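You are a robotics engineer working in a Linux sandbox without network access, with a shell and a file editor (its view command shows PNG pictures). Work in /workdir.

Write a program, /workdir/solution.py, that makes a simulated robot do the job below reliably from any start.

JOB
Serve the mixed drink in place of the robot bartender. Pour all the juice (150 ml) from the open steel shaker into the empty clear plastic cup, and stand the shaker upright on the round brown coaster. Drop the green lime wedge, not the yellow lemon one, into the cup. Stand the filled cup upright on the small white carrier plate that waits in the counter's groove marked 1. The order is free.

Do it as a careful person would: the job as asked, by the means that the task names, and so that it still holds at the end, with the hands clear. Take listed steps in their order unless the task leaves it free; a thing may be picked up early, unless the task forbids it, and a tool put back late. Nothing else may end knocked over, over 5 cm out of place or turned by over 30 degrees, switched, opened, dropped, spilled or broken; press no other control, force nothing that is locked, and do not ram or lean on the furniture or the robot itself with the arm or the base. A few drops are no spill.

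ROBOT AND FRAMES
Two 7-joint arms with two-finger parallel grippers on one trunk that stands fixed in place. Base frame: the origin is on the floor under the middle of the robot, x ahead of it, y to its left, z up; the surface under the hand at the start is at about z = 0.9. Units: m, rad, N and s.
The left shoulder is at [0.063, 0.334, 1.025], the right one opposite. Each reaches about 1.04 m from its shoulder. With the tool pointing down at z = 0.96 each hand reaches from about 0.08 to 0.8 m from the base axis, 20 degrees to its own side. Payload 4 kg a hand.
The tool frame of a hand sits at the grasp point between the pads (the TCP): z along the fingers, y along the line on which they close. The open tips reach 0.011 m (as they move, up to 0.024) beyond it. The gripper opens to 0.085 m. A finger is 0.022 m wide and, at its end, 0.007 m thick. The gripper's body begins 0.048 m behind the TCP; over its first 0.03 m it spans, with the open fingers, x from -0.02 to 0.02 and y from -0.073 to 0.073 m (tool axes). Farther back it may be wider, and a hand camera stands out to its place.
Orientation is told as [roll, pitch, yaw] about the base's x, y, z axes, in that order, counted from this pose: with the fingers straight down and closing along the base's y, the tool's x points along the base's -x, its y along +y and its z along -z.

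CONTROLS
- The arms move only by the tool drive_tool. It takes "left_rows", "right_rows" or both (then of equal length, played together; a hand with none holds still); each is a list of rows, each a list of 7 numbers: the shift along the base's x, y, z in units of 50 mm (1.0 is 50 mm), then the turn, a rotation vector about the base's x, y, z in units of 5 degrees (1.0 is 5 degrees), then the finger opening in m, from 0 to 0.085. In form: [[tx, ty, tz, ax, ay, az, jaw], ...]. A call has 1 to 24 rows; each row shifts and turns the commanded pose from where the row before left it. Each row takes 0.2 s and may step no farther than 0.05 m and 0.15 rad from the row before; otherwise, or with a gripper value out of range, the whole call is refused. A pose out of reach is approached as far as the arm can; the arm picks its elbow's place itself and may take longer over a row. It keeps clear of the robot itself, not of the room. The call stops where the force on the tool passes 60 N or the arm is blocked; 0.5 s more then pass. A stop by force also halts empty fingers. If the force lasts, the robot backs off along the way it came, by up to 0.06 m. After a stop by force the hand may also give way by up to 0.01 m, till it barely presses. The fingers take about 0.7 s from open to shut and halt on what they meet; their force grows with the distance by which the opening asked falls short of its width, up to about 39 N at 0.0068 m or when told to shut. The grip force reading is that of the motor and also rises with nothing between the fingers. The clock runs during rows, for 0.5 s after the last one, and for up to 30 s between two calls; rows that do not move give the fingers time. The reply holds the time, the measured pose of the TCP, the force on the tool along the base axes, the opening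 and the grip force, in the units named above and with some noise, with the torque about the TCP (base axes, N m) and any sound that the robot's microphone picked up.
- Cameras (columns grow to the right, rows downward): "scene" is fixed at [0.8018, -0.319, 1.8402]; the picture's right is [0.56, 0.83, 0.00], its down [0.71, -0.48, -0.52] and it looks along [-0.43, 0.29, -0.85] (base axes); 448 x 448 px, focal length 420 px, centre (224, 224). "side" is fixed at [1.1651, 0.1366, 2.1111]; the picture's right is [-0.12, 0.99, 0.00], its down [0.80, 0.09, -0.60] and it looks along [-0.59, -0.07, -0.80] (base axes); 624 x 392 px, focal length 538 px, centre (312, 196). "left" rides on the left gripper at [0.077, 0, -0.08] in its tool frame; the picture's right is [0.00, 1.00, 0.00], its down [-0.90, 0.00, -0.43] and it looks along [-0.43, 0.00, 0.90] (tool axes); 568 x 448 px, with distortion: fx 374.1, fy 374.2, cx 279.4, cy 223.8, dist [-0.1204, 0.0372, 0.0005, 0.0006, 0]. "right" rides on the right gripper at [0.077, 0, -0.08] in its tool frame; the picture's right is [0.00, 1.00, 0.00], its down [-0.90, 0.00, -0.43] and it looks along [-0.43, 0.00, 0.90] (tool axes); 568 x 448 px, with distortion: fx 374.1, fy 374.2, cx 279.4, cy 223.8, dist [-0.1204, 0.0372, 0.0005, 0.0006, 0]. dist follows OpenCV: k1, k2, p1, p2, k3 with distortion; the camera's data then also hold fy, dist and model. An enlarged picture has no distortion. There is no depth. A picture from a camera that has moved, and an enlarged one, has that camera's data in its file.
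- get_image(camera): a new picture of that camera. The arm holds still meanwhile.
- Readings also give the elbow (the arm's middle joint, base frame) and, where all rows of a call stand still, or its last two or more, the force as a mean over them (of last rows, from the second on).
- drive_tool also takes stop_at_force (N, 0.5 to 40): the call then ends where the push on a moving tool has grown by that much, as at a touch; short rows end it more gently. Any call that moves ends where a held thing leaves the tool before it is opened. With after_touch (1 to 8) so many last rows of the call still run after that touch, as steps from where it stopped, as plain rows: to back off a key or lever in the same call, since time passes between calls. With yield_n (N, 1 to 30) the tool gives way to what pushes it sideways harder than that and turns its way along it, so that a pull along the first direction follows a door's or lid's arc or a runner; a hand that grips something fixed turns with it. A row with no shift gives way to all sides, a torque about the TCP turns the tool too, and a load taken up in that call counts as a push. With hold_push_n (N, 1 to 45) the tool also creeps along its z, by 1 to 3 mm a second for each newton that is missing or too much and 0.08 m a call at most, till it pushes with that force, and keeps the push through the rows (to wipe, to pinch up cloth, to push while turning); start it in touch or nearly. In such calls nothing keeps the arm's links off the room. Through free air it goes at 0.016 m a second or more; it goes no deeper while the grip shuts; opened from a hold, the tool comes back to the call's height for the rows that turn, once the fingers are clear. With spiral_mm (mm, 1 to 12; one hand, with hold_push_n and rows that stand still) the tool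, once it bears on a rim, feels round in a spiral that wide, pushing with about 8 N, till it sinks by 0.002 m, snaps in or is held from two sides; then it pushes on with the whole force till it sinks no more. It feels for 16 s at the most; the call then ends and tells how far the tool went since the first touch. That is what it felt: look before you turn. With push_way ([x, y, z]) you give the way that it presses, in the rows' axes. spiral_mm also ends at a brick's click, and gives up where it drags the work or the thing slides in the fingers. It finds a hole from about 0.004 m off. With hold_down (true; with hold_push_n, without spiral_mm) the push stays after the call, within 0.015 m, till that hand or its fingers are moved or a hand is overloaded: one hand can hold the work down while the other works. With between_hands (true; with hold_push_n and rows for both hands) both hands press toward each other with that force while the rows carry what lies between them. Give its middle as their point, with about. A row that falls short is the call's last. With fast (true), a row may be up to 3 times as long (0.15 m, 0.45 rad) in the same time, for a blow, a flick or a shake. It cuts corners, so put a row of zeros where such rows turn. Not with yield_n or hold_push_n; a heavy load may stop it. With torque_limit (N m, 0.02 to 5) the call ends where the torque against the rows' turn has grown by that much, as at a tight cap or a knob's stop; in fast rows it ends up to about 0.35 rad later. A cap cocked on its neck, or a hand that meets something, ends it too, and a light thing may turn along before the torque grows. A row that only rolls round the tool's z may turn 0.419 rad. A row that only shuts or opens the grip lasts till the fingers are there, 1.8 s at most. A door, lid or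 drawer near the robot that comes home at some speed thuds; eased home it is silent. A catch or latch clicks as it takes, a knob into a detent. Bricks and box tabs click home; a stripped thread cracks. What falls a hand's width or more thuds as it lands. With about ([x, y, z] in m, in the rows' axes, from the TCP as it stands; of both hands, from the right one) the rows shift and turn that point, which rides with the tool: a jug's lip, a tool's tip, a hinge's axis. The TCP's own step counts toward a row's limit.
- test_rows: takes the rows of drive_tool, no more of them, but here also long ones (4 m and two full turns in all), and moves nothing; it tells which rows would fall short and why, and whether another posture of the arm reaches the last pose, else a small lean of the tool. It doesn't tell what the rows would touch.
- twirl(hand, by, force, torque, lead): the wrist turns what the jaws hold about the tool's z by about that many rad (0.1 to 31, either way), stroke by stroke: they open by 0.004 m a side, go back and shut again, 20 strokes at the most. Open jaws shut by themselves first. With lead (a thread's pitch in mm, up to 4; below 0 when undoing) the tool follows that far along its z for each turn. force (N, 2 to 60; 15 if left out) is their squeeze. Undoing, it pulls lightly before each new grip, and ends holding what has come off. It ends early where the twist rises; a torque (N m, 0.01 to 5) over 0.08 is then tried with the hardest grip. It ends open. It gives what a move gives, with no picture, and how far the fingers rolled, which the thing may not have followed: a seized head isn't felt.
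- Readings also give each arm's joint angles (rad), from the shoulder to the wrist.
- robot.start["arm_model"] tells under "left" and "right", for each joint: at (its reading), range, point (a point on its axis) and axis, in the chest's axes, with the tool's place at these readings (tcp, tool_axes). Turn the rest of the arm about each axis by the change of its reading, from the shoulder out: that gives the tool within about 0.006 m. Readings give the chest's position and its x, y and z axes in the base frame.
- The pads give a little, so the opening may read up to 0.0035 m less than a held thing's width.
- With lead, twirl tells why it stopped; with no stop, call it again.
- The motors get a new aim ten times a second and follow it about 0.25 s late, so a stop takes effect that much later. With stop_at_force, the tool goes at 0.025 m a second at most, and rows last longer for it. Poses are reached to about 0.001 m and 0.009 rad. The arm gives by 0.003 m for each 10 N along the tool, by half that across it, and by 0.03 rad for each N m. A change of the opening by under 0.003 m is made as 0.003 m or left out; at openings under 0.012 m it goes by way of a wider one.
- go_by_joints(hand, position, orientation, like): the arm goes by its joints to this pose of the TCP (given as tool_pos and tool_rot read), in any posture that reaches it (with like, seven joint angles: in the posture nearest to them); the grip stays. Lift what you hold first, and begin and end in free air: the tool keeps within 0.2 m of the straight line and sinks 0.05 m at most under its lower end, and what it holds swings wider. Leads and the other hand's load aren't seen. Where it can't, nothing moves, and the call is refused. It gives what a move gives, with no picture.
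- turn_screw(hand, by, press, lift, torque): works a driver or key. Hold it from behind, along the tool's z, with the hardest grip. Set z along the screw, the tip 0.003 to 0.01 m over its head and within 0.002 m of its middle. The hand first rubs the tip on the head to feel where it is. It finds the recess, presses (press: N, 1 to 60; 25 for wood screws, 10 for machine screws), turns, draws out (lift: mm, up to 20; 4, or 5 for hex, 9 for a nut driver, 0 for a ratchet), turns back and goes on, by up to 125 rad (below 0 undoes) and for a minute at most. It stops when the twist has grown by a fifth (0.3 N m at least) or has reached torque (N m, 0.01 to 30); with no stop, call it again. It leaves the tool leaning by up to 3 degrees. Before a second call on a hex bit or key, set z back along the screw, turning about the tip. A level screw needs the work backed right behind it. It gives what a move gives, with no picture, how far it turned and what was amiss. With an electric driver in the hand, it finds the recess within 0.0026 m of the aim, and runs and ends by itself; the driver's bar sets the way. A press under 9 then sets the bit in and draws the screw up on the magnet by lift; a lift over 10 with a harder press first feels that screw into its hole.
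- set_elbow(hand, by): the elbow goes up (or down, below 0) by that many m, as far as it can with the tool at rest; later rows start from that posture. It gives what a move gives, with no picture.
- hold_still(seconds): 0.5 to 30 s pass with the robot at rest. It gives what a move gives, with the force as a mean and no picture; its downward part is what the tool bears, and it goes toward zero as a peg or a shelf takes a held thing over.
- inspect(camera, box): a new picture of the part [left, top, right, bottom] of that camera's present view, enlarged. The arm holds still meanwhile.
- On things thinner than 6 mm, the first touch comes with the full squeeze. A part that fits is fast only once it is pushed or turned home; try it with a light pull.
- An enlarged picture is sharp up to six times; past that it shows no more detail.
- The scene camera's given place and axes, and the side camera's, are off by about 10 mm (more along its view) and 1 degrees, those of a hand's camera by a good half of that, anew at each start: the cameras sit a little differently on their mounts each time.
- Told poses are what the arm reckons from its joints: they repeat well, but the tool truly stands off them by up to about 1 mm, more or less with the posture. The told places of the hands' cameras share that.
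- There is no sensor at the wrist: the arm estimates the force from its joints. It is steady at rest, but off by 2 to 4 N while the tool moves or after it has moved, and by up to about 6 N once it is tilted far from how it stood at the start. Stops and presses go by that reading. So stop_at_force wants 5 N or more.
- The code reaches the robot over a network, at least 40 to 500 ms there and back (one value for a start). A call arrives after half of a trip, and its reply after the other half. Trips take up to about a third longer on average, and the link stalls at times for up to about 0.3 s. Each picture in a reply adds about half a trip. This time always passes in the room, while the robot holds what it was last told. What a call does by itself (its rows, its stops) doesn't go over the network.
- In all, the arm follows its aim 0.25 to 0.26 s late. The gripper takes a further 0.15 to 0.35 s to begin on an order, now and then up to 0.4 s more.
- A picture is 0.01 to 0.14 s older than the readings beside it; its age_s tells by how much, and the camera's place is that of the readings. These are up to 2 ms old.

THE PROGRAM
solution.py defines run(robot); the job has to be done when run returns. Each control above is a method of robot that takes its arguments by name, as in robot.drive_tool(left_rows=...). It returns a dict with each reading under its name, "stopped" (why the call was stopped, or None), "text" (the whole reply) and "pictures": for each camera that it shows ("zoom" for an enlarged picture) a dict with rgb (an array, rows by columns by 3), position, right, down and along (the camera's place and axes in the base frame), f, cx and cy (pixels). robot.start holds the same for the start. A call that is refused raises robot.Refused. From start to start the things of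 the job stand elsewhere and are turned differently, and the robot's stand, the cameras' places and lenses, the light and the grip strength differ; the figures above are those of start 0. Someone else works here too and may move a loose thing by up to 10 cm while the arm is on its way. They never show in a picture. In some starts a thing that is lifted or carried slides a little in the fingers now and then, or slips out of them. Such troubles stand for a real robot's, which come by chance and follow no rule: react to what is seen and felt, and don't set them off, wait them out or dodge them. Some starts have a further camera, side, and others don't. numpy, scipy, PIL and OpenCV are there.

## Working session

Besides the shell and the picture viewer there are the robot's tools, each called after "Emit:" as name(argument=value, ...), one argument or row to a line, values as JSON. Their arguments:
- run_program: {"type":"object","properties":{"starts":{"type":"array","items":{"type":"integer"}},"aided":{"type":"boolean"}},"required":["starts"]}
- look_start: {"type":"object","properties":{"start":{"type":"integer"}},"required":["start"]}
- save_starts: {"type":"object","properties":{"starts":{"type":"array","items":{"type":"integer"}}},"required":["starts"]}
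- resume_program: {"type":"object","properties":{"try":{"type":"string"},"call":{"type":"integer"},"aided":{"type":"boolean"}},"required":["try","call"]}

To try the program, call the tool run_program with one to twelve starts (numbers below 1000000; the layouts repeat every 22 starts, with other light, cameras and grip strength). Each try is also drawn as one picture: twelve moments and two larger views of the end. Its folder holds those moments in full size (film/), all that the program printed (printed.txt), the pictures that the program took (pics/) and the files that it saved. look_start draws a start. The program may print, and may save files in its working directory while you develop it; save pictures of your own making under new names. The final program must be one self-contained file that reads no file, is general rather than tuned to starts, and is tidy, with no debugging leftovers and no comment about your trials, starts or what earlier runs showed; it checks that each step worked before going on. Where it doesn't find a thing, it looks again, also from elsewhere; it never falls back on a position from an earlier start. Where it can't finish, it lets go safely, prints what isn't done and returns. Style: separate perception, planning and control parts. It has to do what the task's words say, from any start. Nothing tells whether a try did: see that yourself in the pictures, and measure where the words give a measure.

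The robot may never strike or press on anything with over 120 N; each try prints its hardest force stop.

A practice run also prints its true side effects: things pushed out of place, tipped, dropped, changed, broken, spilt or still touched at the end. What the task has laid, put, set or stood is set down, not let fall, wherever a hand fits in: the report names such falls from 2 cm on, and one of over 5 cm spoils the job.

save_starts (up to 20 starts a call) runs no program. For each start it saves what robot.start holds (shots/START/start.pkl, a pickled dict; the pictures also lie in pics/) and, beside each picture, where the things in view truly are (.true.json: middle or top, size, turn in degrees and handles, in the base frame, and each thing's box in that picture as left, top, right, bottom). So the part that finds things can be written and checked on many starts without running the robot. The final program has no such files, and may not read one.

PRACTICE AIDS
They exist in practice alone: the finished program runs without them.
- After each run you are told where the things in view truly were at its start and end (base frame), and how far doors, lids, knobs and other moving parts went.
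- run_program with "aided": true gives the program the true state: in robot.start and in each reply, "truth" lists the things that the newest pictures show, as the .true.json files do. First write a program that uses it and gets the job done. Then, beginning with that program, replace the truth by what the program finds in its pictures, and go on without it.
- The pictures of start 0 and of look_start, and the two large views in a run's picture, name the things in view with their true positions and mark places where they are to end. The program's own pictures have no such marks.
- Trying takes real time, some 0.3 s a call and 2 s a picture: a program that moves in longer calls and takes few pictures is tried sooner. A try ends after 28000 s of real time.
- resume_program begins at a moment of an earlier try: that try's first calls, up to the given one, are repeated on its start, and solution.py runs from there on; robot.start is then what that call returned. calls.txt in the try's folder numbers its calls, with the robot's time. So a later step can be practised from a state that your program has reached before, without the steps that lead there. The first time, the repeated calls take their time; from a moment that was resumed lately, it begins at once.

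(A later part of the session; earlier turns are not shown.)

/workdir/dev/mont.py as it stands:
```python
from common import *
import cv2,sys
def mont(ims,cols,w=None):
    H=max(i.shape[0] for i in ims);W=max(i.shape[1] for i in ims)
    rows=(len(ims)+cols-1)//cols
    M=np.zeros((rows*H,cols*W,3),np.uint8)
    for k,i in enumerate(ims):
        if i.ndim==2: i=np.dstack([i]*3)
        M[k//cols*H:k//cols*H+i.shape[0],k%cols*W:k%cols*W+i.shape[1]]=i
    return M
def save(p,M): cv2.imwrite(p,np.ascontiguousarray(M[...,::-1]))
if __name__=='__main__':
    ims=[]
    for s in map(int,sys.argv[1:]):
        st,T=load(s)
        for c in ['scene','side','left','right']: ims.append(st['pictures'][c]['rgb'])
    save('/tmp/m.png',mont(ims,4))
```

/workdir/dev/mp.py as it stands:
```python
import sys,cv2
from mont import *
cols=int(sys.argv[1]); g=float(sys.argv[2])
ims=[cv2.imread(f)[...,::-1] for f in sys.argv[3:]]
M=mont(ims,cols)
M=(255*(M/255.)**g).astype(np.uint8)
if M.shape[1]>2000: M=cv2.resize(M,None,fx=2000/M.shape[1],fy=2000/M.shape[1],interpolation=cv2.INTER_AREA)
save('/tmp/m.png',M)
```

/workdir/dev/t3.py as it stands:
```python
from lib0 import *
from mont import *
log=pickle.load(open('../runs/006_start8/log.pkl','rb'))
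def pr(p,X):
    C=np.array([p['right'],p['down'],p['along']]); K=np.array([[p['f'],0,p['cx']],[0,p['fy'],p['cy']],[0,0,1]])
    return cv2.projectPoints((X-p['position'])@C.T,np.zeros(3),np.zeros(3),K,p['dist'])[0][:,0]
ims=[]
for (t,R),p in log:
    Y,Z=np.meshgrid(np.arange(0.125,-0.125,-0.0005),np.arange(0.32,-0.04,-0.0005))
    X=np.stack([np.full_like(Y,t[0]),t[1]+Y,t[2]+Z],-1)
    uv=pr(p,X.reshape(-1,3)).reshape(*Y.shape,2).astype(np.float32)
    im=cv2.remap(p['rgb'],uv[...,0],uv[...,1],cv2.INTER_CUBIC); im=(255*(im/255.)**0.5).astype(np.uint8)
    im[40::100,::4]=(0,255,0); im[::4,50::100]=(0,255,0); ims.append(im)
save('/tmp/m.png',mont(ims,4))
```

View /tmp/m.png

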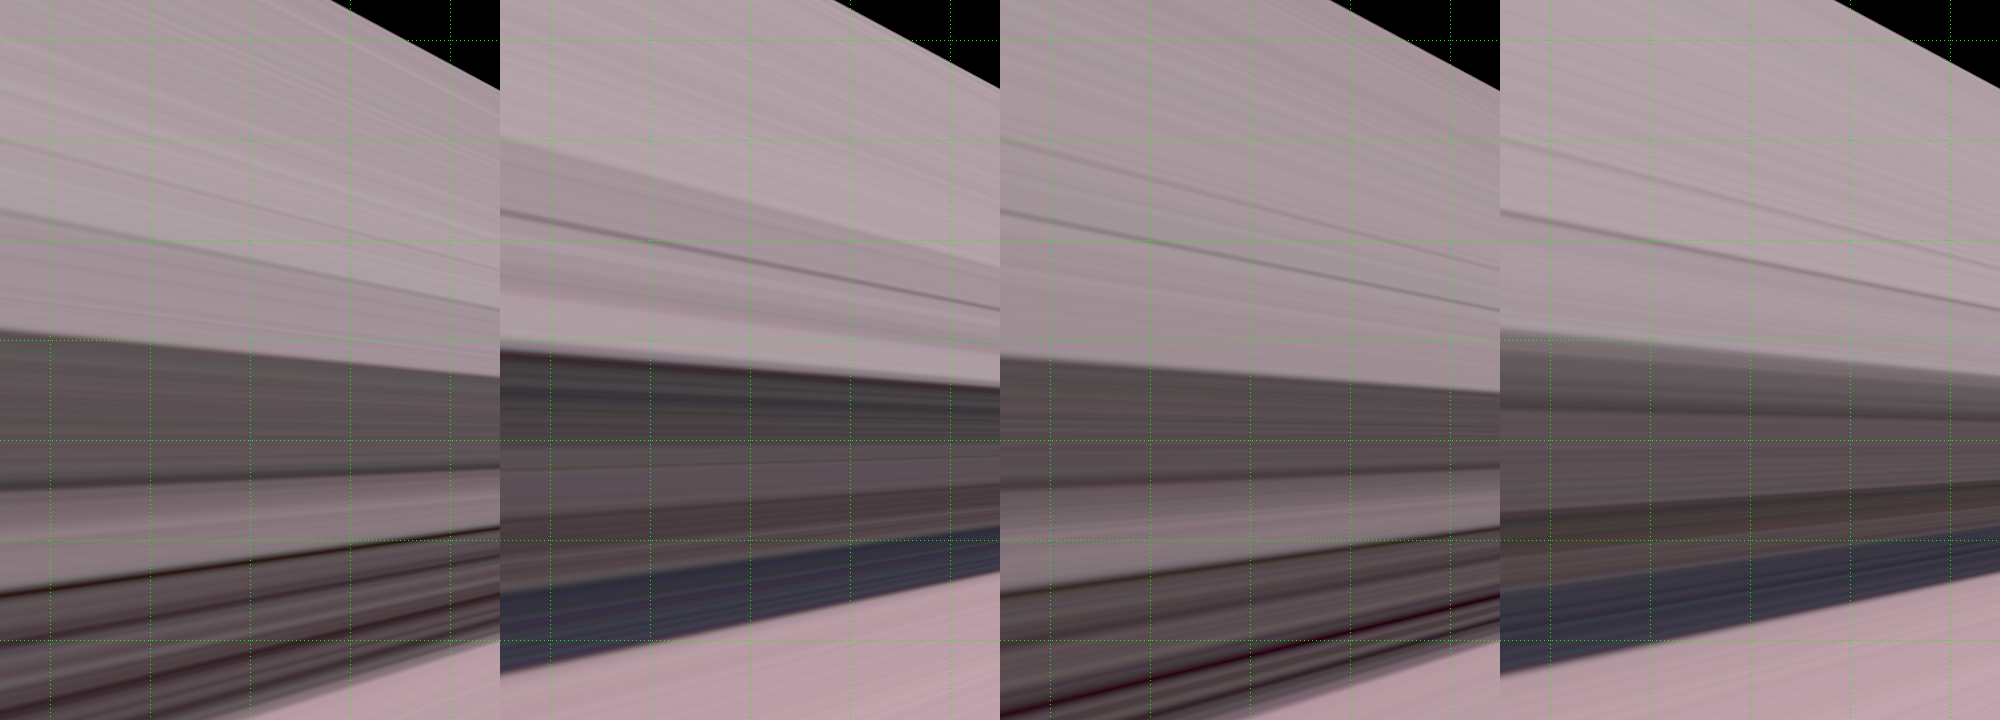

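```bash
cd /workdir/dev; sed -i 's/X=np.stack(\[np.full_like(Y,t\[0\]),t\[1\]+Y,t\[2\]+Z\],-1)/X=np.stack([t[0]-Y,np.full_like(Y,t[1]),t[2]+Z],-1)/' t3.py; python3 t3.py
```

```text
(no output)
```

View /tmp/m.png

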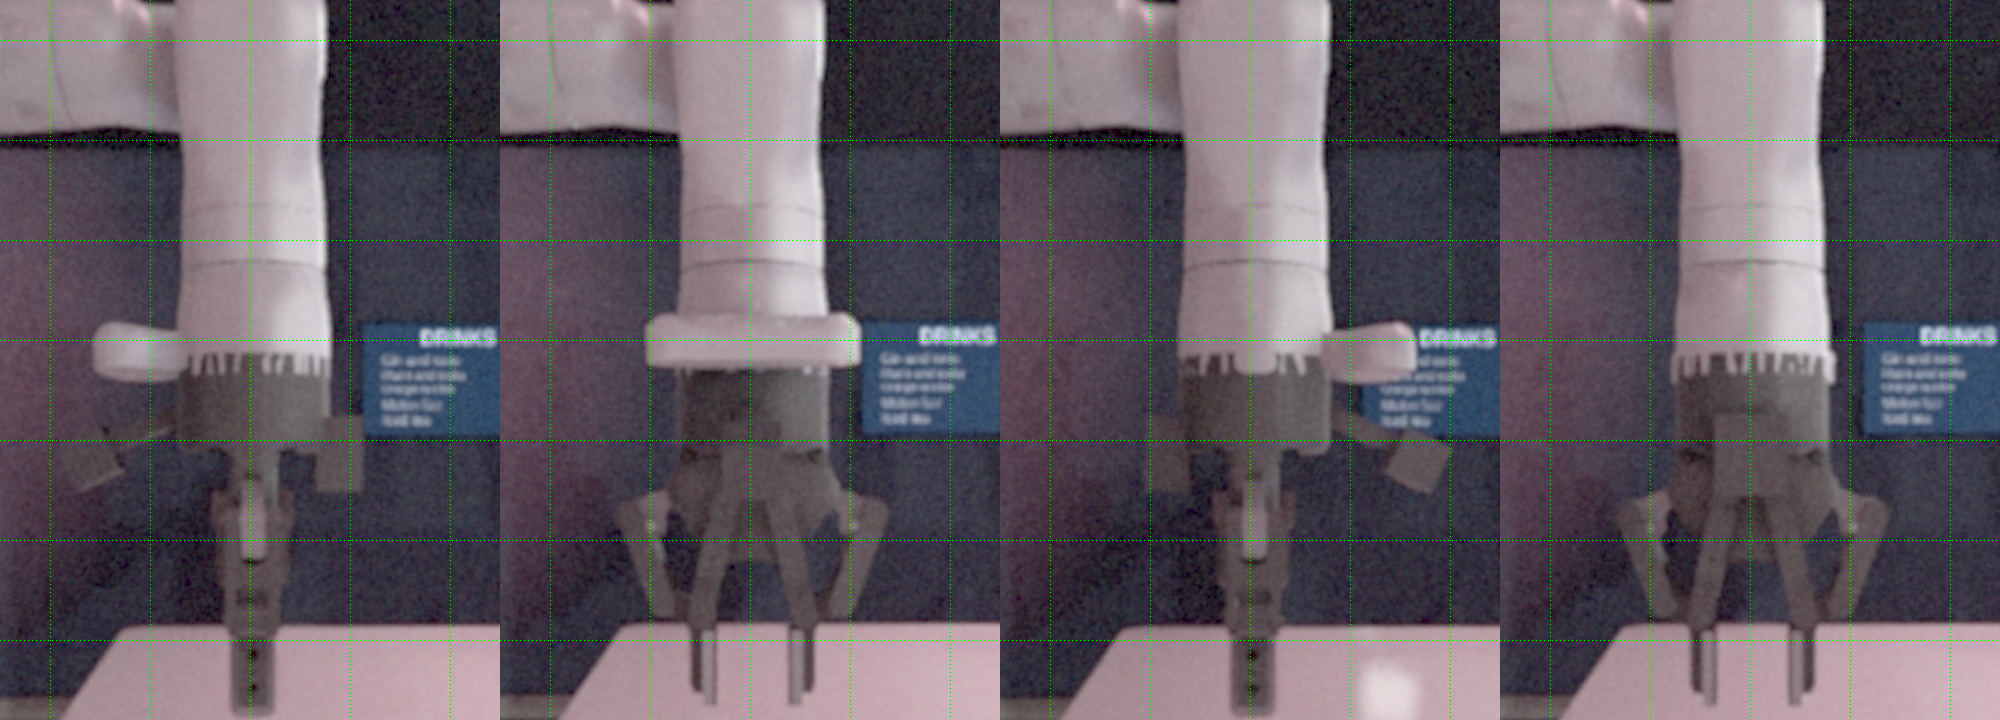

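```bash
mkdir -p /workdir/src; cd /workdir/src; cat > p0_shapes.py <<'E'
"""Serve a mixed drink: lime into the cup, juice into the cup, shaker onto the coaster, cup onto the carrier.

Shaker and cup are wider than the gripper, so each is pinched by its wall at the rim.
The parts of this file: geometry and shapes, perception, planning, control, and the job itself.
"""
from collections import namedtuple
from itertools import product

import cv2
import numpy as np
from scipy import ndimage
from scipy.spatial.transform import Rotation

# ======================================================================================================
# Geometry and shapes
# ======================================================================================================

DEG = np.pi / 180
X, Y, Z = np.eye(3)
HANDS = ("left", "right")
SIDE = {"left": 1, "right": -1}
OTHER = {"left": "right", "right": "left"}


def frame(rotation=np.eye(3), position=(0, 0, 0)):
    """A pose as a 4 x 4 matrix, or a stack of them."""
    rotation, position = np.asarray(rotation, float), np.asarray(position, float)
    pose = np.zeros(np.broadcast_shapes(rotation.shape[:-2], position.shape[:-1]) + (4, 4))
    pose[..., :3, :3], pose[..., :3, 3], pose[..., 3, 3] = rotation, position, 1
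    return pose


def shift(vector):
    return frame(position=vector)


def turn(axis, angle):
    return frame(Rotation.from_rotvec(np.multiply.outer(angle, axis)).as_matrix())


def inverse(pose):
    return np.linalg.inv(pose)


def carried(pose, points):
    """Points given in a pose's frame, told in its parent's frame."""
    return np.asarray(points) @ np.swapaxes(pose[..., :3, :3], -1, -2) + pose[..., None, :3, 3]


def turn_between(first, second):
    return Rotation.from_matrix(second[..., :3, :3] @ np.swapaxes(first[..., :3, :3], -1, -2)).as_rotvec()


def heading(angle):
    return np.stack([np.cos(angle), np.sin(angle), np.zeros_like(angle, float)], -1)


def bearing(vector):
    return np.arctan2(vector[1], vector[0])


def length(vectors):
    return np.linalg.norm(vectors, axis=-1)


def unit(vectors):
    return vectors / np.maximum(length(vectors), 1e-12)[..., None]


def wrapped(angle):
    return (angle + np.pi) % (2 * np.pi) - np.pi


def eased(share):
    return share * share * (3 - 2 * share)


def apart(first, second):
    """The level distance between two poses."""
    return length(first[:2, 3] - second[:2, 3])


# Every thing's frame has its origin in the middle of its foot and z up. The shaker's x points to the hinge
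# of its lid, a wedge's x runs along it, and the plate's x runs up the groove, toward the carrier's guard.
COUNTER_Z = 0.9
COASTER_RADIUS, COASTER_HEIGHT = 0.05, 0.006
PLATE_RADIUS, PLATE_DEPTH = 0.036, 0.014
WEDGE_HEIGHT = 0.022
Vessel = namedtuple("Vessel", "height rim foot wall taper")
SHAKER = Vessel(height=0.164, rim=0.050, foot=0.052, wall=0.049, taper=0.0)
CUP = Vessel(height=0.093, rim=0.045, foot=0.033, wall=0.043, taper=7 * DEG)
VESSELS = {"shaker": SHAKER, "cup": CUP}
LID = shift([0.062, 0, 0.215]) @ turn(Y, 95 * DEG)
LID_RADIUS = 0.053
CLIP = turn(Z, 218 * DEG) @ shift([0.054, 0, 0.125]) @ turn(Y, 50 * DEG)
CLIP_LENGTH = 0.05

FINGERS_DOWN = frame(np.diag([-1.0, 1.0, -1.0]))
FINGERTIP = 0.024
WRIST = 0.309
HAND_CAMERA = np.array([0.077, 0, -0.08])
JAW_OPEN = 0.085

E
cat > p2_planning.py <<'E'

# ======================================================================================================
# Planning
# ======================================================================================================

Cylinder = namedtuple("Cylinder", "start end radius")
Route = namedtuple("Route", "legs cost note", defaults=(0.0, None))
Plan = namedtuple("Plan", "legs cost note joints")


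class ArmModel:
    """Kinematics of one arm, for many postures at once."""

    def __init__(self, model, chest):
        self.rest = np.array(model["at"])
        self.low, self.high = np.array(model["range"]).T
        self.points = carried(chest, model["point"])
        self.axes = unit(np.array(model["axis"]) @ chest[:3, :3].T)
        self.tool = chest @ frame(Rotation.from_matrix(np.array(model["tool_axes"]).T).as_matrix(), model["tcp"])
        self.shoulder = self.points[1]

    def forward(self, joints):
        """Tool poses, joint points and joint axes for rows of joint angles."""
        link = np.tile(np.eye(4), (len(joints), 1, 1))
        points, axes = [], []
        for point, axis, angles in zip(self.points, self.axes, (joints - self.rest).T):
            points.append(link[:, :3, :3] @ point + link[:, :3, 3])
            axes.append(link[:, :3, :3] @ axis)
            link = link @ turn(axis, angles)
            link[:, :3, 3] = points[-1] - link[:, :3, :3] @ point
        return link @ self.tool, np.stack(points, 1), np.stack(axes, 1)

    def step(self, joints, goals):
        """Follow the tool to nearby poses with the least joint motion, as the arm itself does."""
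        for _ in range(3):
            tool, points, axes = self.forward(joints)
            error = np.hstack([goals[:, :3, 3] - tool[:, :3, 3], 0.3 * turn_between(tool, goals)])
            rates = np.concatenate([np.cross(axes, tool[:, None, :3, 3] - points), 0.3 * axes], 2)
            normal = rates.transpose(0, 2, 1) @ rates + 1e-4 * np.eye(6)
            joints = joints + (rates @ np.linalg.solve(normal, error[..., None]))[..., 0]
        return joints, points, length(error)


def hand_balls(jaw):
    """Balls (x, y, z, radius) that cover the gripper, its camera and the wrist, in the tool frame."""
    balls = [(0.08, 0, -0.101, 0.022), (-0.04, 0, -0.095, 0.018), (-0.04, 0, -0.113, 0.018), (0, 0, -0.07, 0.025)]
    balls += [(0, 0, z, 0.043) for z in np.arange(-0.125, -WRIST, -0.04)]
    for side in (-1, 1):
        balls += [(0, side * (jaw / 2 + 0.004), 0.012, 0.012), (0, side * (jaw / 2 + 0.012), -0.025, 0.02),
                  (0, side * 0.05, -0.065, 0.023), (0.063, side * 0.028, -0.155, 0.024)]
    return np.array(balls)


def load_balls(name, hold):
    """Balls that cover a held thing, in the tool frame."""
    if name not in VESSELS:
        return np.c_[carried(hold, [(x, 0, 0.012) for x in (-0.018, 0, 0.018)]), np.full(3, 0.012)]
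    vessel, ring = VESSELS[name], heading(np.arange(8) * 45 * DEG)
    points = [ring * (np.interp(z, [0, vessel.height], [vessel.foot, vessel.rim]) - 0.008) + z * Z
              for z in np.linspace(0.012, vessel.height - 0.012, 4)]
    if name == "shaker":
        points += [carried(LID, ring * LID_RADIUS), carried(CLIP, [CLIP_LENGTH * Z])]
    points = carried(hold, np.vstack(points))
    return np.c_[points, np.full(len(points), 0.012)]


def solids(name, pose):
    """Cylinders that cover a thing."""
    def rod(place, low, high, radius):
        return Cylinder(*carried(place, [low * Z, high * Z]), radius)

    if name == "shaker":
        return [rod(pose, 0, SHAKER.height, 0.056), rod(pose @ LID, -0.015, 0.008, LID_RADIUS + 0.012),
                rod(pose @ CLIP, 0, CLIP_LENGTH, 0.016), rod(pose @ shift(0.05 * X), 0.06, SHAKER.height, 0.02)]
    if name == "cup":
        return [rod(pose, 0, CUP.height, CUP.rim)]
    if name in ("lime", "lemon"):
        return [rod(pose @ shift(0.01 * Z) @ turn(Y, 90 * DEG), -0.03, 0.03, 0.014)]
    return []


def arm_solids(model, joints):
    """Cylinders that cover an arm at rest."""
    (tool,), (points,), _ = model.forward(np.array([joints]))
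    tip, palm, flange = carried(tool, [FINGERTIP * Z, -0.05 * Z, -0.17 * Z])
    return [Cylinder(points[1], points[3], 0.07), Cylinder(points[3], points[5], 0.07),
            Cylinder(points[5] - 0.05 * tool[:3, 2], tip, 0.06), Cylinder(flange, palm, 0.1)]


def gap(points, obstacles):
    """The distance of points from the nearest obstacle."""
    nearest = np.full(points.shape[:-1], 1.0)
    for start, end, radius in obstacles:
        offset = points - (start + end) / 2
        along = offset @ unit(end - start)
        out = np.sqrt(np.maximum(np.einsum("...i,...i", offset, offset) - along ** 2, 0)) - radius
        over = np.abs(along) - length(end - start) / 2
        distance = np.hypot(np.maximum(out, 0), np.maximum(over, 0)) + np.minimum(np.maximum(out, over), 0)
        nearest = np.minimum(nearest, distance)
    return nearest


def choose(model, joints, routes, balls, obstacles):
    """The best route that the arm can follow within its joint limits and clear of the obstacles, or None."""
    if not routes:
        return None
    paths = [np.concatenate(route.legs) for route in routes]
    sizes = np.array([len(path) for path in paths])
    radii = np.r_[balls[:, 3], np.full(8, 0.052)]
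    postures = np.tile(joints, (len(paths), 1))
    travel, slack, room = np.zeros(len(paths)), np.ones(len(paths)), np.ones(len(paths))
    strain, alive = np.zeros(len(paths)), np.ones(len(paths), bool)
    for index in range(sizes.max()):
        going = np.flatnonzero(alive & (sizes > index))
        if not len(going):
            break
        goals = np.array([paths[k][index] for k in going])
        reached, points, miss = model.step(postures[going], goals)
        links = [points[:, a] + share * (points[:, a + 2] - points[:, a])
                 for a, shares in ((1, (0.5, 0.75, 1)), (3, (0.2, 0.4, 0.6, 0.8, 1))) for share in shares]
        centres = np.concatenate([carried(goals, balls[:, :3]), np.stack(links, 1)], 1)
        over_counter = centres[..., 2] - COUNTER_Z + np.where(radii > 0.015, 0, 0.04)
        room[going] = (np.minimum(gap(centres, obstacles), over_counter) - radii).min(1)
        slack[going] = np.minimum(reached - model.low, model.high - reached).min(1)
        if index == 0:
            least_slack, least_room = min(0.02, slack[0] - 0.02), min(0.006, room[0] - 0.003)
        jump = np.abs(reached - postures[going]).max(1)
        alive[going] = (miss < 0.002) & (jump < 0.6) & (slack[going] > least_slack) & (room[going] > least_room)
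        tight = np.maximum(1 - slack[going] / 0.25, 0) ** 2 + np.maximum(1 - room[going] / 0.04, 0) ** 2
        strain[going] = np.maximum(strain[going], min(index / 5, 1) * tight + np.maximum(jump - 0.3, 0))
        travel[going] += jump
        postures[going] = reached
    if not alive.any():
        return None
    costs = np.where(alive, np.array([route.cost for route in routes]) + 2 * strain + 0.1 * travel, np.inf)
    best = int(np.argmin(costs))
    return Plan(routes[best].legs, costs[best], routes[best].note, postures[best])


def yaw_and_lean(pose):
    """Split a tool's orientation into a turn about the vertical and a lean (a level rotation vector) after it."""
    lean = unit(np.cross(-Z, pose[:3, 2])) * np.arccos(np.clip(-pose[2, 2], -1, 1))
    return bearing(Rotation.from_rotvec(-lean).apply(-pose[:3, 0])), lean


def glide(start, goal, laps=0, rise=0.0, swerve=0.0, loaded=False):
    """Tool poses from start to goal, arching up by rise and aside by swerve, with so many extra whole turns.

    A loaded hand's lean turns with it, which keeps a vessel upright; an empty hand's lean changes directly.
    """
    (yaw0, lean0), (yaw1, lean1) = yaw_and_lean(start), yaw_and_lean(goal)
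    yaw1 = yaw0 + wrapped(yaw1 - yaw0) + 2 * np.pi * laps
    way = goal[:3, 3] - start[:3, 3]
    extent = max((length(way) + 2 * rise + abs(swerve)) / 0.025, (abs(yaw1 - yaw0) + length(lean1 - lean0)) / 0.12)
    time = np.linspace(0, 1, int(extent) + 3)
    share = eased(time)[:, None]
    yaws = yaw0 + eased(time) * (yaw1 - yaw0)
    if loaded:
        lean0, lean1 = turn(Z, yaws - yaw0)[:, :3, :3] @ lean0, turn(Z, yaws - yaw1)[:, :3, :3] @ lean1
    poses = frame(Rotation.from_rotvec(lean0 + share * (lean1 - lean0)).as_matrix()) @ turn(Z, yaws) @ FINGERS_DOWN
    swing = WRIST * (poses[:, :3, 2] - start[:3, 2] - share * (goal[:3, 2] - start[:3, 2])) * (1, 1, 0)
    arch = np.sin(np.pi * time)[:, None] * rise * Z + np.sin(np.pi * share) * swerve * unit(np.cross(Z, way))
    poses[:, :3, 3] = start[:3, 3] + share * way + swing + arch
    return poses


def line(start, goal):
    """Tool poses on the straight way from start to goal."""
    way, twist = goal[:3, 3] - start[:3, 3], turn_between(start, goal)
    share = np.linspace(0, 1, int(max(length(way) / 0.02, length(twist) / 0.1)) + 2)
    return frame(turn(twist, share)[:, :3, :3] @ start[:3, :3], start[:3, 3] + share[:, None] * way)


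def raised(pose, height):
    return shift(height * Z) @ pose


def wall_grip(vessel, angle, facing, lean, depth):
    """The tool's pose in a vessel's frame for a pinch of its wall, leaning along the wall toward the camera."""
    on_wall = turn(Z, angle) @ shift([vessel.wall, 0, vessel.height - depth]) @ turn(Y, vessel.taper)
    return on_wall @ turn(Z, facing * 90 * DEG) @ FINGERS_DOWN @ turn(Y, -lean)


def pouring_pose(cup, spout, direction, tilt, lift=0.0):
    """The shaker's pose when it is tilted toward a direction, with the rim's point at angle spout over the cup."""
    behind = np.interp(tilt / DEG, [60, 90, 110], [0.016, 0.012, 0.004])
    above = np.interp(tilt / DEG, [55, 75], [0.045, 0.025])
    lip = cup[:3, 3] + (CUP.height + above + lift) * Z - behind * heading(direction)
    return shift(lip) @ turn(Z, direction) @ turn(Y, tilt) @ shift([-SHAKER.rim, 0, -SHAKER.height]) @ turn(Z, -spout)


def viewing_pose(target, distance, azimuth, elevation, roll):
    """The tool's pose that shows a target in the hand's picture above the fingers."""
    eye = shift(target) @ turn(Z, azimuth) @ turn(Y, 90 * DEG - elevation) @ shift(distance * Z)
    return eye @ turn(Z, roll) @ FINGERS_DOWN @ turn(Y, 18 * DEG) @ shift(-HAND_CAMERA)

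E
cat > p3_control.py <<'E'

# ======================================================================================================
# Control
# ======================================================================================================

Pace = namedtuple("Pace", "shift turn")
BRISK, STEADY, GENTLE = Pace(0.045, 0.14), Pace(0.03, 0.1), Pace(0.012, 0.04)
ROWS_PER_CALL = 24


class Trouble(Exception):
    """A step did not work out."""


class Body:
    """The robot's arms and cameras, with their newest readings."""

    def __init__(self, robot):
        self.robot = robot
        self.readings = dict(robot.start)
        self.jaw = {hand: JAW_OPEN for hand in HANDS}

    def call(self, control, **arguments):
        try:
            reply = getattr(self.robot, control)(**arguments)
        except self.robot.Refused as refusal:
            raise Trouble(f"{control} was refused: {refusal}") from refusal
        self.readings.update(reply)
        return reply

    def pose(self, hand):
        rotation = Rotation.from_euler("xyz", self.readings[f"{hand}_tool_rot"]).as_matrix()
        return frame(rotation, self.readings[f"{hand}_tool_pos"]) @ FINGERS_DOWN

    def joints(self, hand):
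        return np.array(self.readings[f"{hand}_joint angles"])

    def width(self, hand):
        return self.readings[f"{hand}_width"]

    def push(self, hand):
        """The upward force on the tool."""
        return self.readings[f"{hand}_force"][2]

    def wait(self, seconds):
        self.call("hold_still", seconds=seconds)

    def play(self, hand, poses, **options):
        """Drive through poses, one a row, in one call. Tells why it was stopped, if it was."""
        before = np.concatenate([[self.pose(hand)], poses[:-1]])
        rows = np.c_[(poses[:, :3, 3] - before[:, :3, 3]) / 0.05, turn_between(before, poses) / (5 * DEG),
                     np.full(len(poses), self.jaw[hand])]
        return self.call("drive_tool", **{f"{hand}_rows": rows.tolist()}, **options)["stopped"]

    def follow(self, hand, path, pace):
        """Drive along a path, easing in and out of each call, and make sure that the tool gets there."""
        shifts, twists = np.diff(path[:, :3, 3], axis=0), turn_between(path[:-1], path[1:])
        clock = np.r_[0, np.cumsum(np.maximum(length(shifts) / pace.shift, length(twists) / pace.turn) + 1e-6)]
        calls = int(np.ceil((clock[-1] + 3) / (ROWS_PER_CALL - 3)))
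        rows = int(np.ceil(min(clock[-1] / calls + 3, 4 * clock[-1])))
        speeds = np.minimum(np.minimum(np.arange(1, rows + 1), np.arange(rows, 0, -1)), 4)
        for call in range(calls):
            spots = np.interp(clock[-1] * (call + np.cumsum(speeds) / speeds.sum()) / calls, clock, range(len(path)))
            index = np.minimum(spots.astype(int), len(path) - 2)
            part = (spots - index)[:, None]
            poses = frame(Rotation.from_rotvec(part * twists[index]).as_matrix() @ path[index, :3, :3],
                          path[index, :3, 3] + part * shifts[index])
            stopped = self.play(hand, poses)
            pose = self.pose(hand)
            if stopped or length(pose[:3, 3] - poses[-1, :3, 3]) > 0.008 or length(turn_between(pose, poses[-1])) > 0.06:
                raise Trouble(f"the {hand} arm stopped short: {stopped or 'out of reach'}")

    def grip(self, hand, opening):
        self.jaw[hand] = float(np.clip(opening, 0, JAW_OPEN))
        self.play(hand, self.pose(hand)[None])

E
cd ../dev; cat > e4.py <<'E'
import pickle,time
np.set_printoptions(precision=4,suppress=True,linewidth=200)
NAMES={'shaker':'left steel shaker','cup':'clear plastic cup','coaster':'coaster','lime':'lime wedge','lemon':'lemon wedge','plate':'first lane plate','lid':'left steel shaker lid','clip':'left steel shaker clip'}
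class Ex(Body):
    def __init__(s,robot):
        super().__init__(robot); s.T={t['name']:t for t in robot.start['truth']}
        s.M={h:ArmModel(robot.start['arm_model'][h],shift(robot.start['chest position'])) for h in HANDS}; s.n=0
    def call(s,c,**a):
        r=super().call(c,**a); s.n+=1
        for t in r.get('truth') or []: s.T[t['name']]=t
        ex=[k+':'+str(r[k]) for k in r if not k.startswith(('left_','right_','chest','time_s','text','truth','pictures')) and r[k] and 'times' not in k]
        if ex: print(s.n,c,ex)
        return r
    def at(s,n):
        t=s.T[NAMES[n]]
        if n=='plate': return shift(t['top'])
        P=shift([*t['centre'][:2],0.9])@turn(Z,(t['yaw']+(90 if n=='shaker' else 0))*DEG)
        return P@shift(-0.006*X) if n=='shaker' else P
    def obs(s,h,skip=()):
        return sum([solids(n,s.at(n)) for n in('shaker','cup','lime','lemon') if n not in skip and NAMES[n] in s.T],[])+arm_solids(s.M[OTHER[h]],s.joints(OTHER[h]))
    def zoom(s,X_,r,cams=('scene','side')):
        for c in cams:
            p=s.robot.start['pictures'][c]; d=X_-p['position']; z=d@p['along']; u=[p['cx']+p['f']*(d@p['right'])/z,p['cy']+p['f']*(d@p['down'])/z]; h=r*p['f']/z
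            s.call('inspect',camera=c,box=[max(0,int(u[0]-h)),max(0,int(u[1]-h)),int(u[0]+h),int(u[1]+h)])
    def tell(s,h,*ns):
        print(s.n,'t',s.readings['time_s'],s.pose(h)[:3,3],'w',s.width(h),s.readings[h+'_gripper_force'],'F',s.readings[h+'_force'],*[(n,[s.T[NAMES[n]][k] for k in('centre','yaw','tilt','now') if k in s.T[NAMES[n]]]) for n in ns])
    def go(s,h,goals,skip=(),load=None,pace=BRISK):
        t0=time.time(); A=s.pose(h); routes=[]
        for g in goals:
            for laps,rise,sw in product((-1,0,1),(0,0.08,0.16),(0,)):
                dy=wrapped(yaw_and_lean(g.legs[0][0])[0]-yaw_and_lean(A)[0])+2*np.pi*laps
                if abs(s.joints(h)[6]-SIDE[h]*dy)<4.5: routes.append(Route([glide(A,g.legs[0][0],laps,rise,sw,load is not None)]+g.legs,g.cost,g.note))
        B=hand_balls(s.jaw[h]); B=B if load is None else np.vstack([B,load])
        p=choose(s.M[h],s.joints(h),routes,B,s.obs(h,skip)); print('plan',len(routes),'%.1fs'%(time.time()-t0),p and (round(p.cost,2),p.note,p.joints))
        s.follow(h,p.legs[0],pace); return p
def park(b,h): b.go(h,[Route([(shift([0.33,SIDE[h]*0.55,z])@turn(Z,SIDE[h]*y)@FINGERS_DOWN)[None]]) for y in(1.5,2.5,3.5) for z in (1.15,1.22)])
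def run(robot):
    b=Ex(robot); park(b,'right'); h='left'
    # lime
    L=b.at('lime'); b.jaw[h]=0.05
    G=[(L@shift(0.026*Z)@turn(Z,f)@FINGERS_DOWN@turn(Y,l*DEG),abs(l)/30) for f in(0,np.pi) for l in(0,-15,15)]
    p=b.go(h,[Route([line(raised(g,0.08),g)],c) for g,c in G],['lime']); b.call('get_image',camera=h); b.follow(h,p.legs[1],GENTLE); b.tell(h,'lime')
    for w in (0.026,0.022,0.018): b.grip(h,w); b.tell(h,'lime')
    b.call('get_image',camera=h); b.tell(h,'lime'); b.follow(h,p.legs[1][::-1],GENTLE); b.call('get_image',camera=h); b.tell(h,'lime')
    C=b.at('cup'); out=np.cross(unit((C[:3,3]-b.M[h].shoulder)*(1,1,0)),Z)
    G=[(shift(C[:3,3]+0.075*Z)@turn(out,l*DEG)@turn(Z,y)@FINGERS_DOWN@shift(-0.015*Z),l/30) for y in np.arange(0,6.2,0.78) for l in(0,12)]
    p=b.go(h,[Route([line(raised(g,0.07),g)],c) for g,c in G],['lime','cup']); b.call('get_image',camera=h); b.follow(h,p.legs[1],GENTLE); b.zoom(C[:3,3]+0.07*Z,0.1,['scene']); b.grip(h,0.034)
    b.follow(h,p.legs[1][::-1],GENTLE); b.call('get_image',camera=h); b.tell(h,'lime','cup')
    # shaker
    S=b.at('shaker'); grip=wall_grip(SHAKER,262*DEG,1,LEAN*DEG,0.015); g=S@grip; hold=inverse(grip); b.jaw[h]=0.035
    p=b.go(h,[Route([raised(g,0.07)[None]])],['lime']) if 0 else b.go(h,[Route([(g@shift([0.03,0,-0.09]))[None]])],['lime'])
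    b.follow(h,line(b.pose(h),raised(g,0.05)),GENTLE); b.follow(h,line(b.pose(h),g),GENTLE); b.grip(h,0); b.call('get_image',camera=h); b.tell(h,'shaker','lid')
    b.follow(h,line(g,raised(g,0.04)),GENTLE); b.call('get_image',camera=h); b.tell(h,'shaker','lid')
    C=b.at('cup'); sp=105*DEG
    def pp(d,t,l=0): return pouring_pose(C,sp,d,t*DEG,l)@grip
    p=b.go(h,[Route([line(pp(d,55,0.07),pp(d,55)),np.array([pp(d,t) for t in range(55,106,5)])],0,d) for d in np.arange(0,6.28,0.2)],['lime','shaker'],load_balls('shaker',hold),STEADY); d=p.note
    b.follow(h,p.legs[1],GENTLE); t0=55
    for t in (68,76,80,84,88,92,98,105):
        b.follow(h,np.array([pp(d,x) for x in np.linspace(t0,t,5)]),Pace(0.01,0.008 if 68<t<93 else 0.02)); t0=t; b.zoom(C[:3,3]+0.12*Z,0.16,['scene','side'] if t in(84,105) else ['side']); b.tell(h,'shaker','lid','clip','cup'); print('   want',t,carried(pp(d,t)@hold,[[0.006,0,0.082]]))
    print(b.T[NAMES['cup']],b.T[NAMES['shaker']]); b.call('get_image',camera=h)
    b.follow(h,p.legs[2][::-1],GENTLE); b.follow(h,p.legs[1][::-1],GENTLE)
    K=shift(b.at('coaster')[:3,3]+0.006*Z)
    p=b.go(h,[Route([line(raised(g,0.05),g)]) for g in [K@turn(Z,y)@grip for y in np.arange(0,6.28,0.3)]],['lime','shaker'],load_balls('shaker',hold),STEADY)
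    b.call('get_image',camera=h); b.tell(h,'shaker','lid','clip'); b.follow(h,p.legs[1],GENTLE); b.tell(h); b.grip(h,0.03); g=b.pose(h); b.follow(h,line(g,raised(g,0.05)),GENTLE); b.follow(h,line(b.pose(h),g@shift([0.03,0,-0.09])),GENTLE); b.call('get_image',camera=h); b.tell(h,'shaker','lid')
    park(b,h); h='right'; b.jaw[h]=0.03
    C=b.at('cup'); gs=[wall_grip(CUP,a,f,LEAN*DEG,0.008) for a in np.arange(0,6.28,0.4) for f in(1,-1)]
    p=b.go(h,[Route([raised(C@g,0.06)[None]],0,i) for i,g in enumerate(gs)],['lime']); grip=gs[p.note]; g=C@grip; b.call('get_image',camera=h)
    b.follow(h,line(b.pose(h),g),GENTLE); b.grip(h,0); b.call('get_image',camera=h); b.tell(h,'cup','lime'); b.follow(h,line(g,raised(g,0.04)),GENTLE); b.call('get_image',camera=h); b.tell(h,'cup','lime')
    K=b.at('plate')
    p=b.go(h,[Route([line(raised(g,0.05),g)]) for g in [K@turn(Z,y)@grip for y in np.arange(0,6.28,0.3)]],['lime','cup'],load_balls('cup',inverse(grip)),Pace(0.02,0.08))
    b.call('get_image',camera=h); b.tell(h,'cup'); b.follow(h,p.legs[1],GENTLE); b.tell(h); b.grip(h,0.025); b.follow(h,p.legs[1][::-1],GENTLE); b.call('get_image',camera=h); b.zoom(K[:3,3]+0.05*Z,0.08); b.tell(h,'cup','lime')
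LEAN=20
E
cat ../src/p0* ../src/p2* ../src/p3* e4.py > ../solution.py
```

```text
(no output)
```

Emit:
run_program(
  starts=[2],
  aided=true,
)

```text
start 2: the program crashed; ended at 122 s after 68 calls; force stops 0; side effects: lane cup is still touched; picture: runs/007_start2/film.png
truly, at the start (base frame, m): left steel shaker middle [0.373, 0.29, 0.982], turned -154.0 degrees; clear plastic cup middle [0.45, -0.125, 0.947], turned -90.0 degrees; coaster middle [0.603, 0.388, 0.903], turned -10.0 degrees; lime wedge middle [0.405, -0.029, 0.91], turned -78.0 degrees; first lane plate top [0.511, -0.27, 0.886], turned -90.0 degrees; left steel shaker lid middle [0.397, 0.239, 1.115], turned to 95.0 degrees (shut 0.0, open 105.0); left steel shaker clip middle [0.303, 0.328, 1.039], turned to 50.0 degrees (shut 0.0, open 50.0); first lane carrier middle [0.529, -0.272, 0.885], slid to 0.9 (shut 0.0, open 0.9); lemon wedge middle [0.65, 0.075, 0.912], turned -90.0 degrees
truly, at the end (base frame, m): left steel shaker middle [0.616, 0.38, 0.988], turned -108.0 degrees; clear plastic cup middle [0.511, -0.278, 0.944], turned -105.0 degrees; coaster middle [0.601, 0.388, 0.903], turned -11.0 degrees; lime wedge middle [0.514, -0.279, 0.909], turned -92.0 degrees; first lane plate top [0.511, -0.27, 0.886], turned -90.0 degrees; first lane carrier middle [0.529, -0.272, 0.885], slid to 0.9 (shut 0.0, open 0.9); left steel shaker clip middle [0.54, 0.356, 1.045], turned to 50.0 degrees (shut 0.0, open 50.0); left steel shaker lid middle [0.671, 0.362, 1.121], turned to 95.5 degrees (shut 0.0, open 105.0); lemon wedge middle [0.65, 0.075, 0.912], turned -90.0 degrees
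truly, parts that move: left steel shaker lid turns from 0 (shut) to 105 (open) degrees: 95 at the start, 94.5 to 95.5 on the way, 95.5 at the end; left steel shaker clip turns from 0 (shut) to 50 (open) degrees: 50 at the start, 50 to 50 on the way, 50 at the end; first lane carrier slides from 0 (shut) to 900 (open) mm: 900 at the start, 900 to 900 on the way, 900 at the end
4 drive_tool ["left joints allow a turn about the tool's z of:[6.283, -1.222]"]
55 drive_tool ["left joints allow a turn about the tool's z of:[5.76, -0.698]"]
56 drive_tool ["left joints allow a turn about the tool's z of:[5.585, -0.698]"]
57 t 102.0 [0.5289 0.3649 1.1366] w 0.03 0.0 F [3.0, 0.9, -1.3] ('shaker', [[0.616, 0.38, 0.988], -108.0, 0]) ('lid', [[0.67, 0.362, 1.121], 95.5])
plan 24 0.1s (np.float64(0.28), None, array([-0.1402,  0.0775,  0.6108,  1.4572, -0.0446,  1.6209,  0.3889]))
58 drive_tool ["left joints allow a turn about the tool's z of:[2.618, -3.491]"]
plan 138 0.2s (np.float64(0.21), 30, array([ 0.4816,  0.0405, -0.0385,  1.8929,  0.2045,  0.8828,  2.2476]))
59 drive_tool ["right joints allow a turn about the tool's z of:[5.236, -0.698]"]
61 drive_tool ["right joints allow a turn about the tool's z of:[5.411, -0.873]"]
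62 drive_tool ["right joints allow a turn about the tool's z of:[5.411, -0.873]"]
63 t 114.6 [ 0.4421 -0.1655  0.989 ] w 0.0081 39.4 F [0.8, 2.2, 3.5] ('cup', [[0.453, -0.131, 0.948], -92.0, 3]) ('lime', [[0.46, -0.133, 0.913], -80.0, 115])
64 drive_tool ["right joints allow a turn about the tool's z of:[5.236, -0.873]"]
65 t 116.8 [ 0.4396 -0.1689  1.0216] w 0.0076 38.8 F [1.8, 0.1, -2.7] ('cup', [[0.45, -0.137, 0.978], -91.0, 7]) ('lime', [[0.456, -0.139, 0.944], -78.0, 130])
plan 90 0.2s (np.float64(0.29), None, array([0.2293, 0.1547, 0.1201, 2.0292, 0.1466, 0.609 , 2.4049]))
66 drive_tool ["right joints allow a turn about the tool's z of:[5.585, -0.524]"]
67 t 120.0 [ 0.4906 -0.3084  1.0206] w 0.0073 39.3 F [0.0, -0.7, -2.6] ('cup', [[0.511, -0.28, 0.977], -105.0, 7])
68 drive_tool ["right joints allow a turn about the tool's z of:[6.283, -0.698]"]
Traceback (most recent call last):
  File "solution.py", line 446, in run
    b.call('get_image',camera=h); b.tell(h,'cup'); b.follow(h,p.legs[1],GENTLE); b.tell(h); b.grip(h,0.025); b.follow(h,p.legs[1][::-1],GENTLE); b.call('get_image',camera=h); b.zoom(K[:3,3]+0.05*Z,0.08); b.tell(h,'cup','lime')
                                                   ~~~~~~~~^^^^^^^^^^^^^^^^^^^^
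  File "solution.py", line 370, in follow
    raise Trouble(f"the {hand} arm stopped short: {stopped or 'out of reach'}")
<run_path>.Trouble: the right arm stopped short: out of reach
```

```bash
cd /workdir/dev; grep -v "joints allow" ../runs/007_start2/printed.txt | head -42 | cut -c1-260 | sed 's/, /,/g'; ls ../runs/007_start2/pics/*.png | grep -v 000_ | xargs -n1 basename | tr '\n' ' '; P=../runs/007_start2/pics;  python3 mp.py 5 0.7 $(ls $P/*.png | grep -v 000_ | sed -n '2,3p;5,6p;8p;10,14p;17,18p;21,25p')
```

```text
plan 18 0.0s (np.float64(0.07),None,array([-0.094 , 0.0785, 0.6628, 1.4584,-0.0482, 1.6213, 2.3944]))
plan 27 0.1s (np.float64(0.84),None,array([ 0.7834, 0.429 , 0.1101, 1.7625,-0.3017, 0.768 , 0.8719]))
4 t 10.3 [ 0.4056 -0.0288  0.9256] w 0.0504 0.0 F [0.8,0.3,0.1] ('lime',[[0.405,-0.029,0.91],-78.0,0])
5 t 11.8 [ 0.4057 -0.0288  0.9258] w 0.0263 0.0 F [1.2,0.0,-0.7] ('lime',[[0.405,-0.029,0.91],-78.0,0])
6 t 12.8 [ 0.4057 -0.0288  0.926 ] w 0.0224 0.5 F [0.7,-0.1,-0.4] ('lime',[[0.405,-0.029,0.91],-78.0,0])
7 t 14.0 [ 0.4054 -0.0287  0.9261] w 0.0216 16.4 F [0.6,0.1,-0.8] ('lime',[[0.405,-0.029,0.911],-78.0,0])
8 t 14.0 [ 0.4054 -0.0287  0.9261] w 0.0216 16.4 F [0.6,0.1,-0.8] ('lime',[[0.405,-0.029,0.911],-78.0,0])
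10 t 16.8 [ 0.4049 -0.0294  1.006 ] w 0.0216 16.3 F [0.5,-0.5,-1.0] ('lime',[[0.405,-0.03,0.99],-78.0,0])
plan 66 0.1s (np.float64(0.11),None,array([ 0.9048, 0.7472, 0.1057, 0.9323,-0.0723, 1.4652, 0.7621]))
17 t 25.6 [ 0.4499 -0.125   1.0601] w 0.0344 0.1 F [0.6,-0.9,0.0] ('lime',[[0.458,-0.124,0.911],-77.0,112]) ('cup',[[0.451,-0.125,0.947],-88.0,0])
plan 6 0.0s (np.float64(0.58),None,array([ 0.5006,-0.2878, 0.6978, 1.8475,-0.1633, 1.471 ,-1.6915]))
23 t 39.5 [0.3234 0.2804 1.0489] w 0.0056 38.5 F [1.3,0.5,-0.1] ('shaker',[[0.371,0.288,0.982],-155.0,0]) ('lid',[[0.394,0.236,1.115],95.0])
25 t 41.7 [0.3238 0.2798 1.0895] w 0.0056 37.8 F [0.5,0.7,-6.7] ('shaker',[[0.372,0.287,1.023],-156.0,1]) ('lid',[[0.394,0.234,1.156],95.0])
plan 138 0.2s (np.float64(0.77),np.float64(1.0),array([ 0.3567, 0.9136, 0.0125, 1.7807,-1.8559, 1.8693,-1.7471]))
29 t 52.8 [ 0.3999 -0.1685  1.1078] w 0.0053 36.9 F [-0.4,-0.7,-8.1] ('shaker',[[0.396,-0.226,1.043],-156.0,67]) ('lid',[[0.504,-0.154,1.108],95.1]) ('clip',[[0.354,-0.151,1.091],50.0]) ('cup',[[0.451,-0.125,0.947],-88.0,0])
   want 68 [[ 0.3963 -0.2209  1.0421]]
31 t 57.8 [ 0.4068 -0.1582  1.1065] w 0.0053 37.6 F [0.8,-0.9,-7.4] ('shaker',[[0.399,-0.223,1.05],-170.0,76]) ('lid',[[0.511,-0.144,1.098],95.0]) ('clip',[[0.36,-0.143,1.09],50.0]) ('cup',[[0.451,-0.125,0.947],-88.0,0])
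   want 76 [[ 0.3987 -0.2172  1.0482]]
33 t 61.0 [ 0.411  -0.1525  1.1086] w 0.0053 38.0 F [0.4,-0.4,-7.1] ('shaker',[[0.4,-0.22,1.056],-177.0,79]) ('lid',[[0.514,-0.14,1.095],95.0]) ('clip',[[0.364,-0.138,1.094],50.0]) ('cup',[[0.451,-0.125,0.947],-88.0,0])
   want 80 [[ 0.4002 -0.2148  1.0545]]
36 t 64.2 [ 0.4143 -0.146   1.1117] w 0.0053 37.4 F [1.5,-2.1,-7.6] ('shaker',[[0.402,-0.217,1.063],172.0,83]) ('lid',[[0.517,-0.134,1.093],95.0]) ('clip',[[0.367,-0.132,1.098],50.0]) ('cup',[[0.451,-0.125,0.947],-88.0,0])
   want 84 [[ 0.402  -0.2121  1.0607]]
38 t 67.6 [ 0.4178 -0.14    1.1124] w 0.0053 37.1 F [0.1,-1.8,-5.7] ('shaker',[[0.404,-0.214,1.069],157.0,88]) ('lid',[[0.52,-0.129,1.09],94.9]) ('clip',[[0.37,-0.127,1.1],50.0]) ('cup',[[0.451,-0.125,0.947],-88.0,0])
   want 88 [[ 0.404  -0.2089  1.0667]]
40 t 70.8 [ 0.4222 -0.1344  1.1135] w 0.0048 37.1 F [1.3,-1.9,-5.4] ('shaker',[[0.409,-0.212,1.076],142.0,92]) ('lid',[[0.522,-0.122,1.084],94.7]) ('clip',[[0.373,-0.125,1.104],50.0]) ('cup',[[0.451,-0.125,0.947],-88.0,0])
   want 92 [[ 0.4065 -0.205   1.0724]]
42 t 73.4 [ 0.4301 -0.123   1.114 ] w 0.0048 37.2 F [1.8,-1.8,-5.5] ('shaker',[[0.415,-0.204,1.085],119.0,99]) ('lid',[[0.528,-0.114,1.078],94.7]) ('clip',[[0.38,-0.115,1.106],50.0]) ('cup',[[0.451,-0.125,0.947],-88.0,0])
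   want 98 [[ 0.4111 -0.1978  1.0805]]
45 t 76.2 [ 0.4367 -0.1118  1.1143] w 0.0048 36.9 F [1.0,-2.1,-6.0] ('shaker',[[0.42,-0.195,1.094],102.0,105]) ('lid',[[0.532,-0.106,1.071],94.7]) ('clip',[[0.387,-0.104,1.109],50.0]) ('cup',[[0.451,-0.125,0.947],-88.0,0])
   want 105 [[ 0.417  -0.1886  1.089 ]]
{'name': 'clear plastic cup','centre': [0.451,-0.125,0.947],'size': [0.092,0.092,0.093],'yaw': -88.0,'tilt': 0,'foot_top_z': [0.9,0.993]} {'name': 'left steel shaker','centre': [0.42,-0.195,1.094],'size': [0.105,0.117,0.164],'yaw': 102.0,'til
plan 90 0.1s (np.float64(0.12),None,array([ 0.2589, 0.3227, 0.5471, 1.5405,-0.433 , 1.0761,-2.3163]))
52 t 92.9 [0.5829 0.3434 1.1047] w 0.0048 37.3 F [1.6,0.7,-4.7] ('shaker',[[0.615,0.382,1.034],-105.0,4]) ('lid',[[0.66,0.369,1.17],94.5]) ('clip',[[0.537,0.355,1.086],50.0])
53 t 95.3 [0.5831 0.3421 1.0616] w 0.0048 36.8 F [1.5,-0.9,7.6]
57 t 102.0 [0.5289 0.3649 1.1366] w 0.03 0.0 F [3.0,0.9,-1.3] ('shaker',[[0.616,0.38,0.988],-108.0,0]) ('lid',[[0.67,0.362,1.121],95.5])
plan 24 0.1s (np.float64(0.28),None,array([-0.1402, 0.0775, 0.6108, 1.4572,-0.0446, 1.6209, 0.3889]))
plan 138 0.2s (np.float64(0.21),30,array([ 0.4816, 0.0405,-0.0385, 1.8929, 0.2045, 0.8828, 2.2476]))
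63 t 114.6 [ 0.4421 -0.1655  0.989 ] w 0.0081 39.4 F [0.8,2.2,3.5] ('cup',[[0.453,-0.131,0.948],-92.0,3]) ('lime',[[0.46,-0.133,0.913],-80.0,115])
65 t 116.8 [ 0.4396 -0.1689  1.0216] w 0.0076 38.8 F [1.8,0.1,-2.7] ('cup',[[0.45,-0.137,0.978],-91.0,7]) ('lime',[[0.456,-0.139,0.944],-78.0,130])
plan 90 0.2s (np.float64(0.29),None,array([0.2293,0.1547,0.1201,2.0292,0.1466,0.609 ,2.4049]))
67 t 120.0 [ 0.4906 -0.3084  1.0206] w 0.0073 39.3 F [0.0,-0.7,-2.6] ('cup',[[0.511,-0.28,0.977],-105.0,7])
Traceback (most recent call last):
004_left.png 010_left.png 012_left.png 015_left.png 017_zoom.png 021_left.png 029_left.png 031_left.png 037_zoom.png 039_zoom.png 042_zoom.png 045_zoom.png 046_zoom.png 048_zoom.png 051_zoom.png 053_zoom.png 056_zoom.png 057_zoom.png 058_left.png 066_left.png 073_left.png 077_right.png 080_right.png 083_right.png 085_right.png 
```

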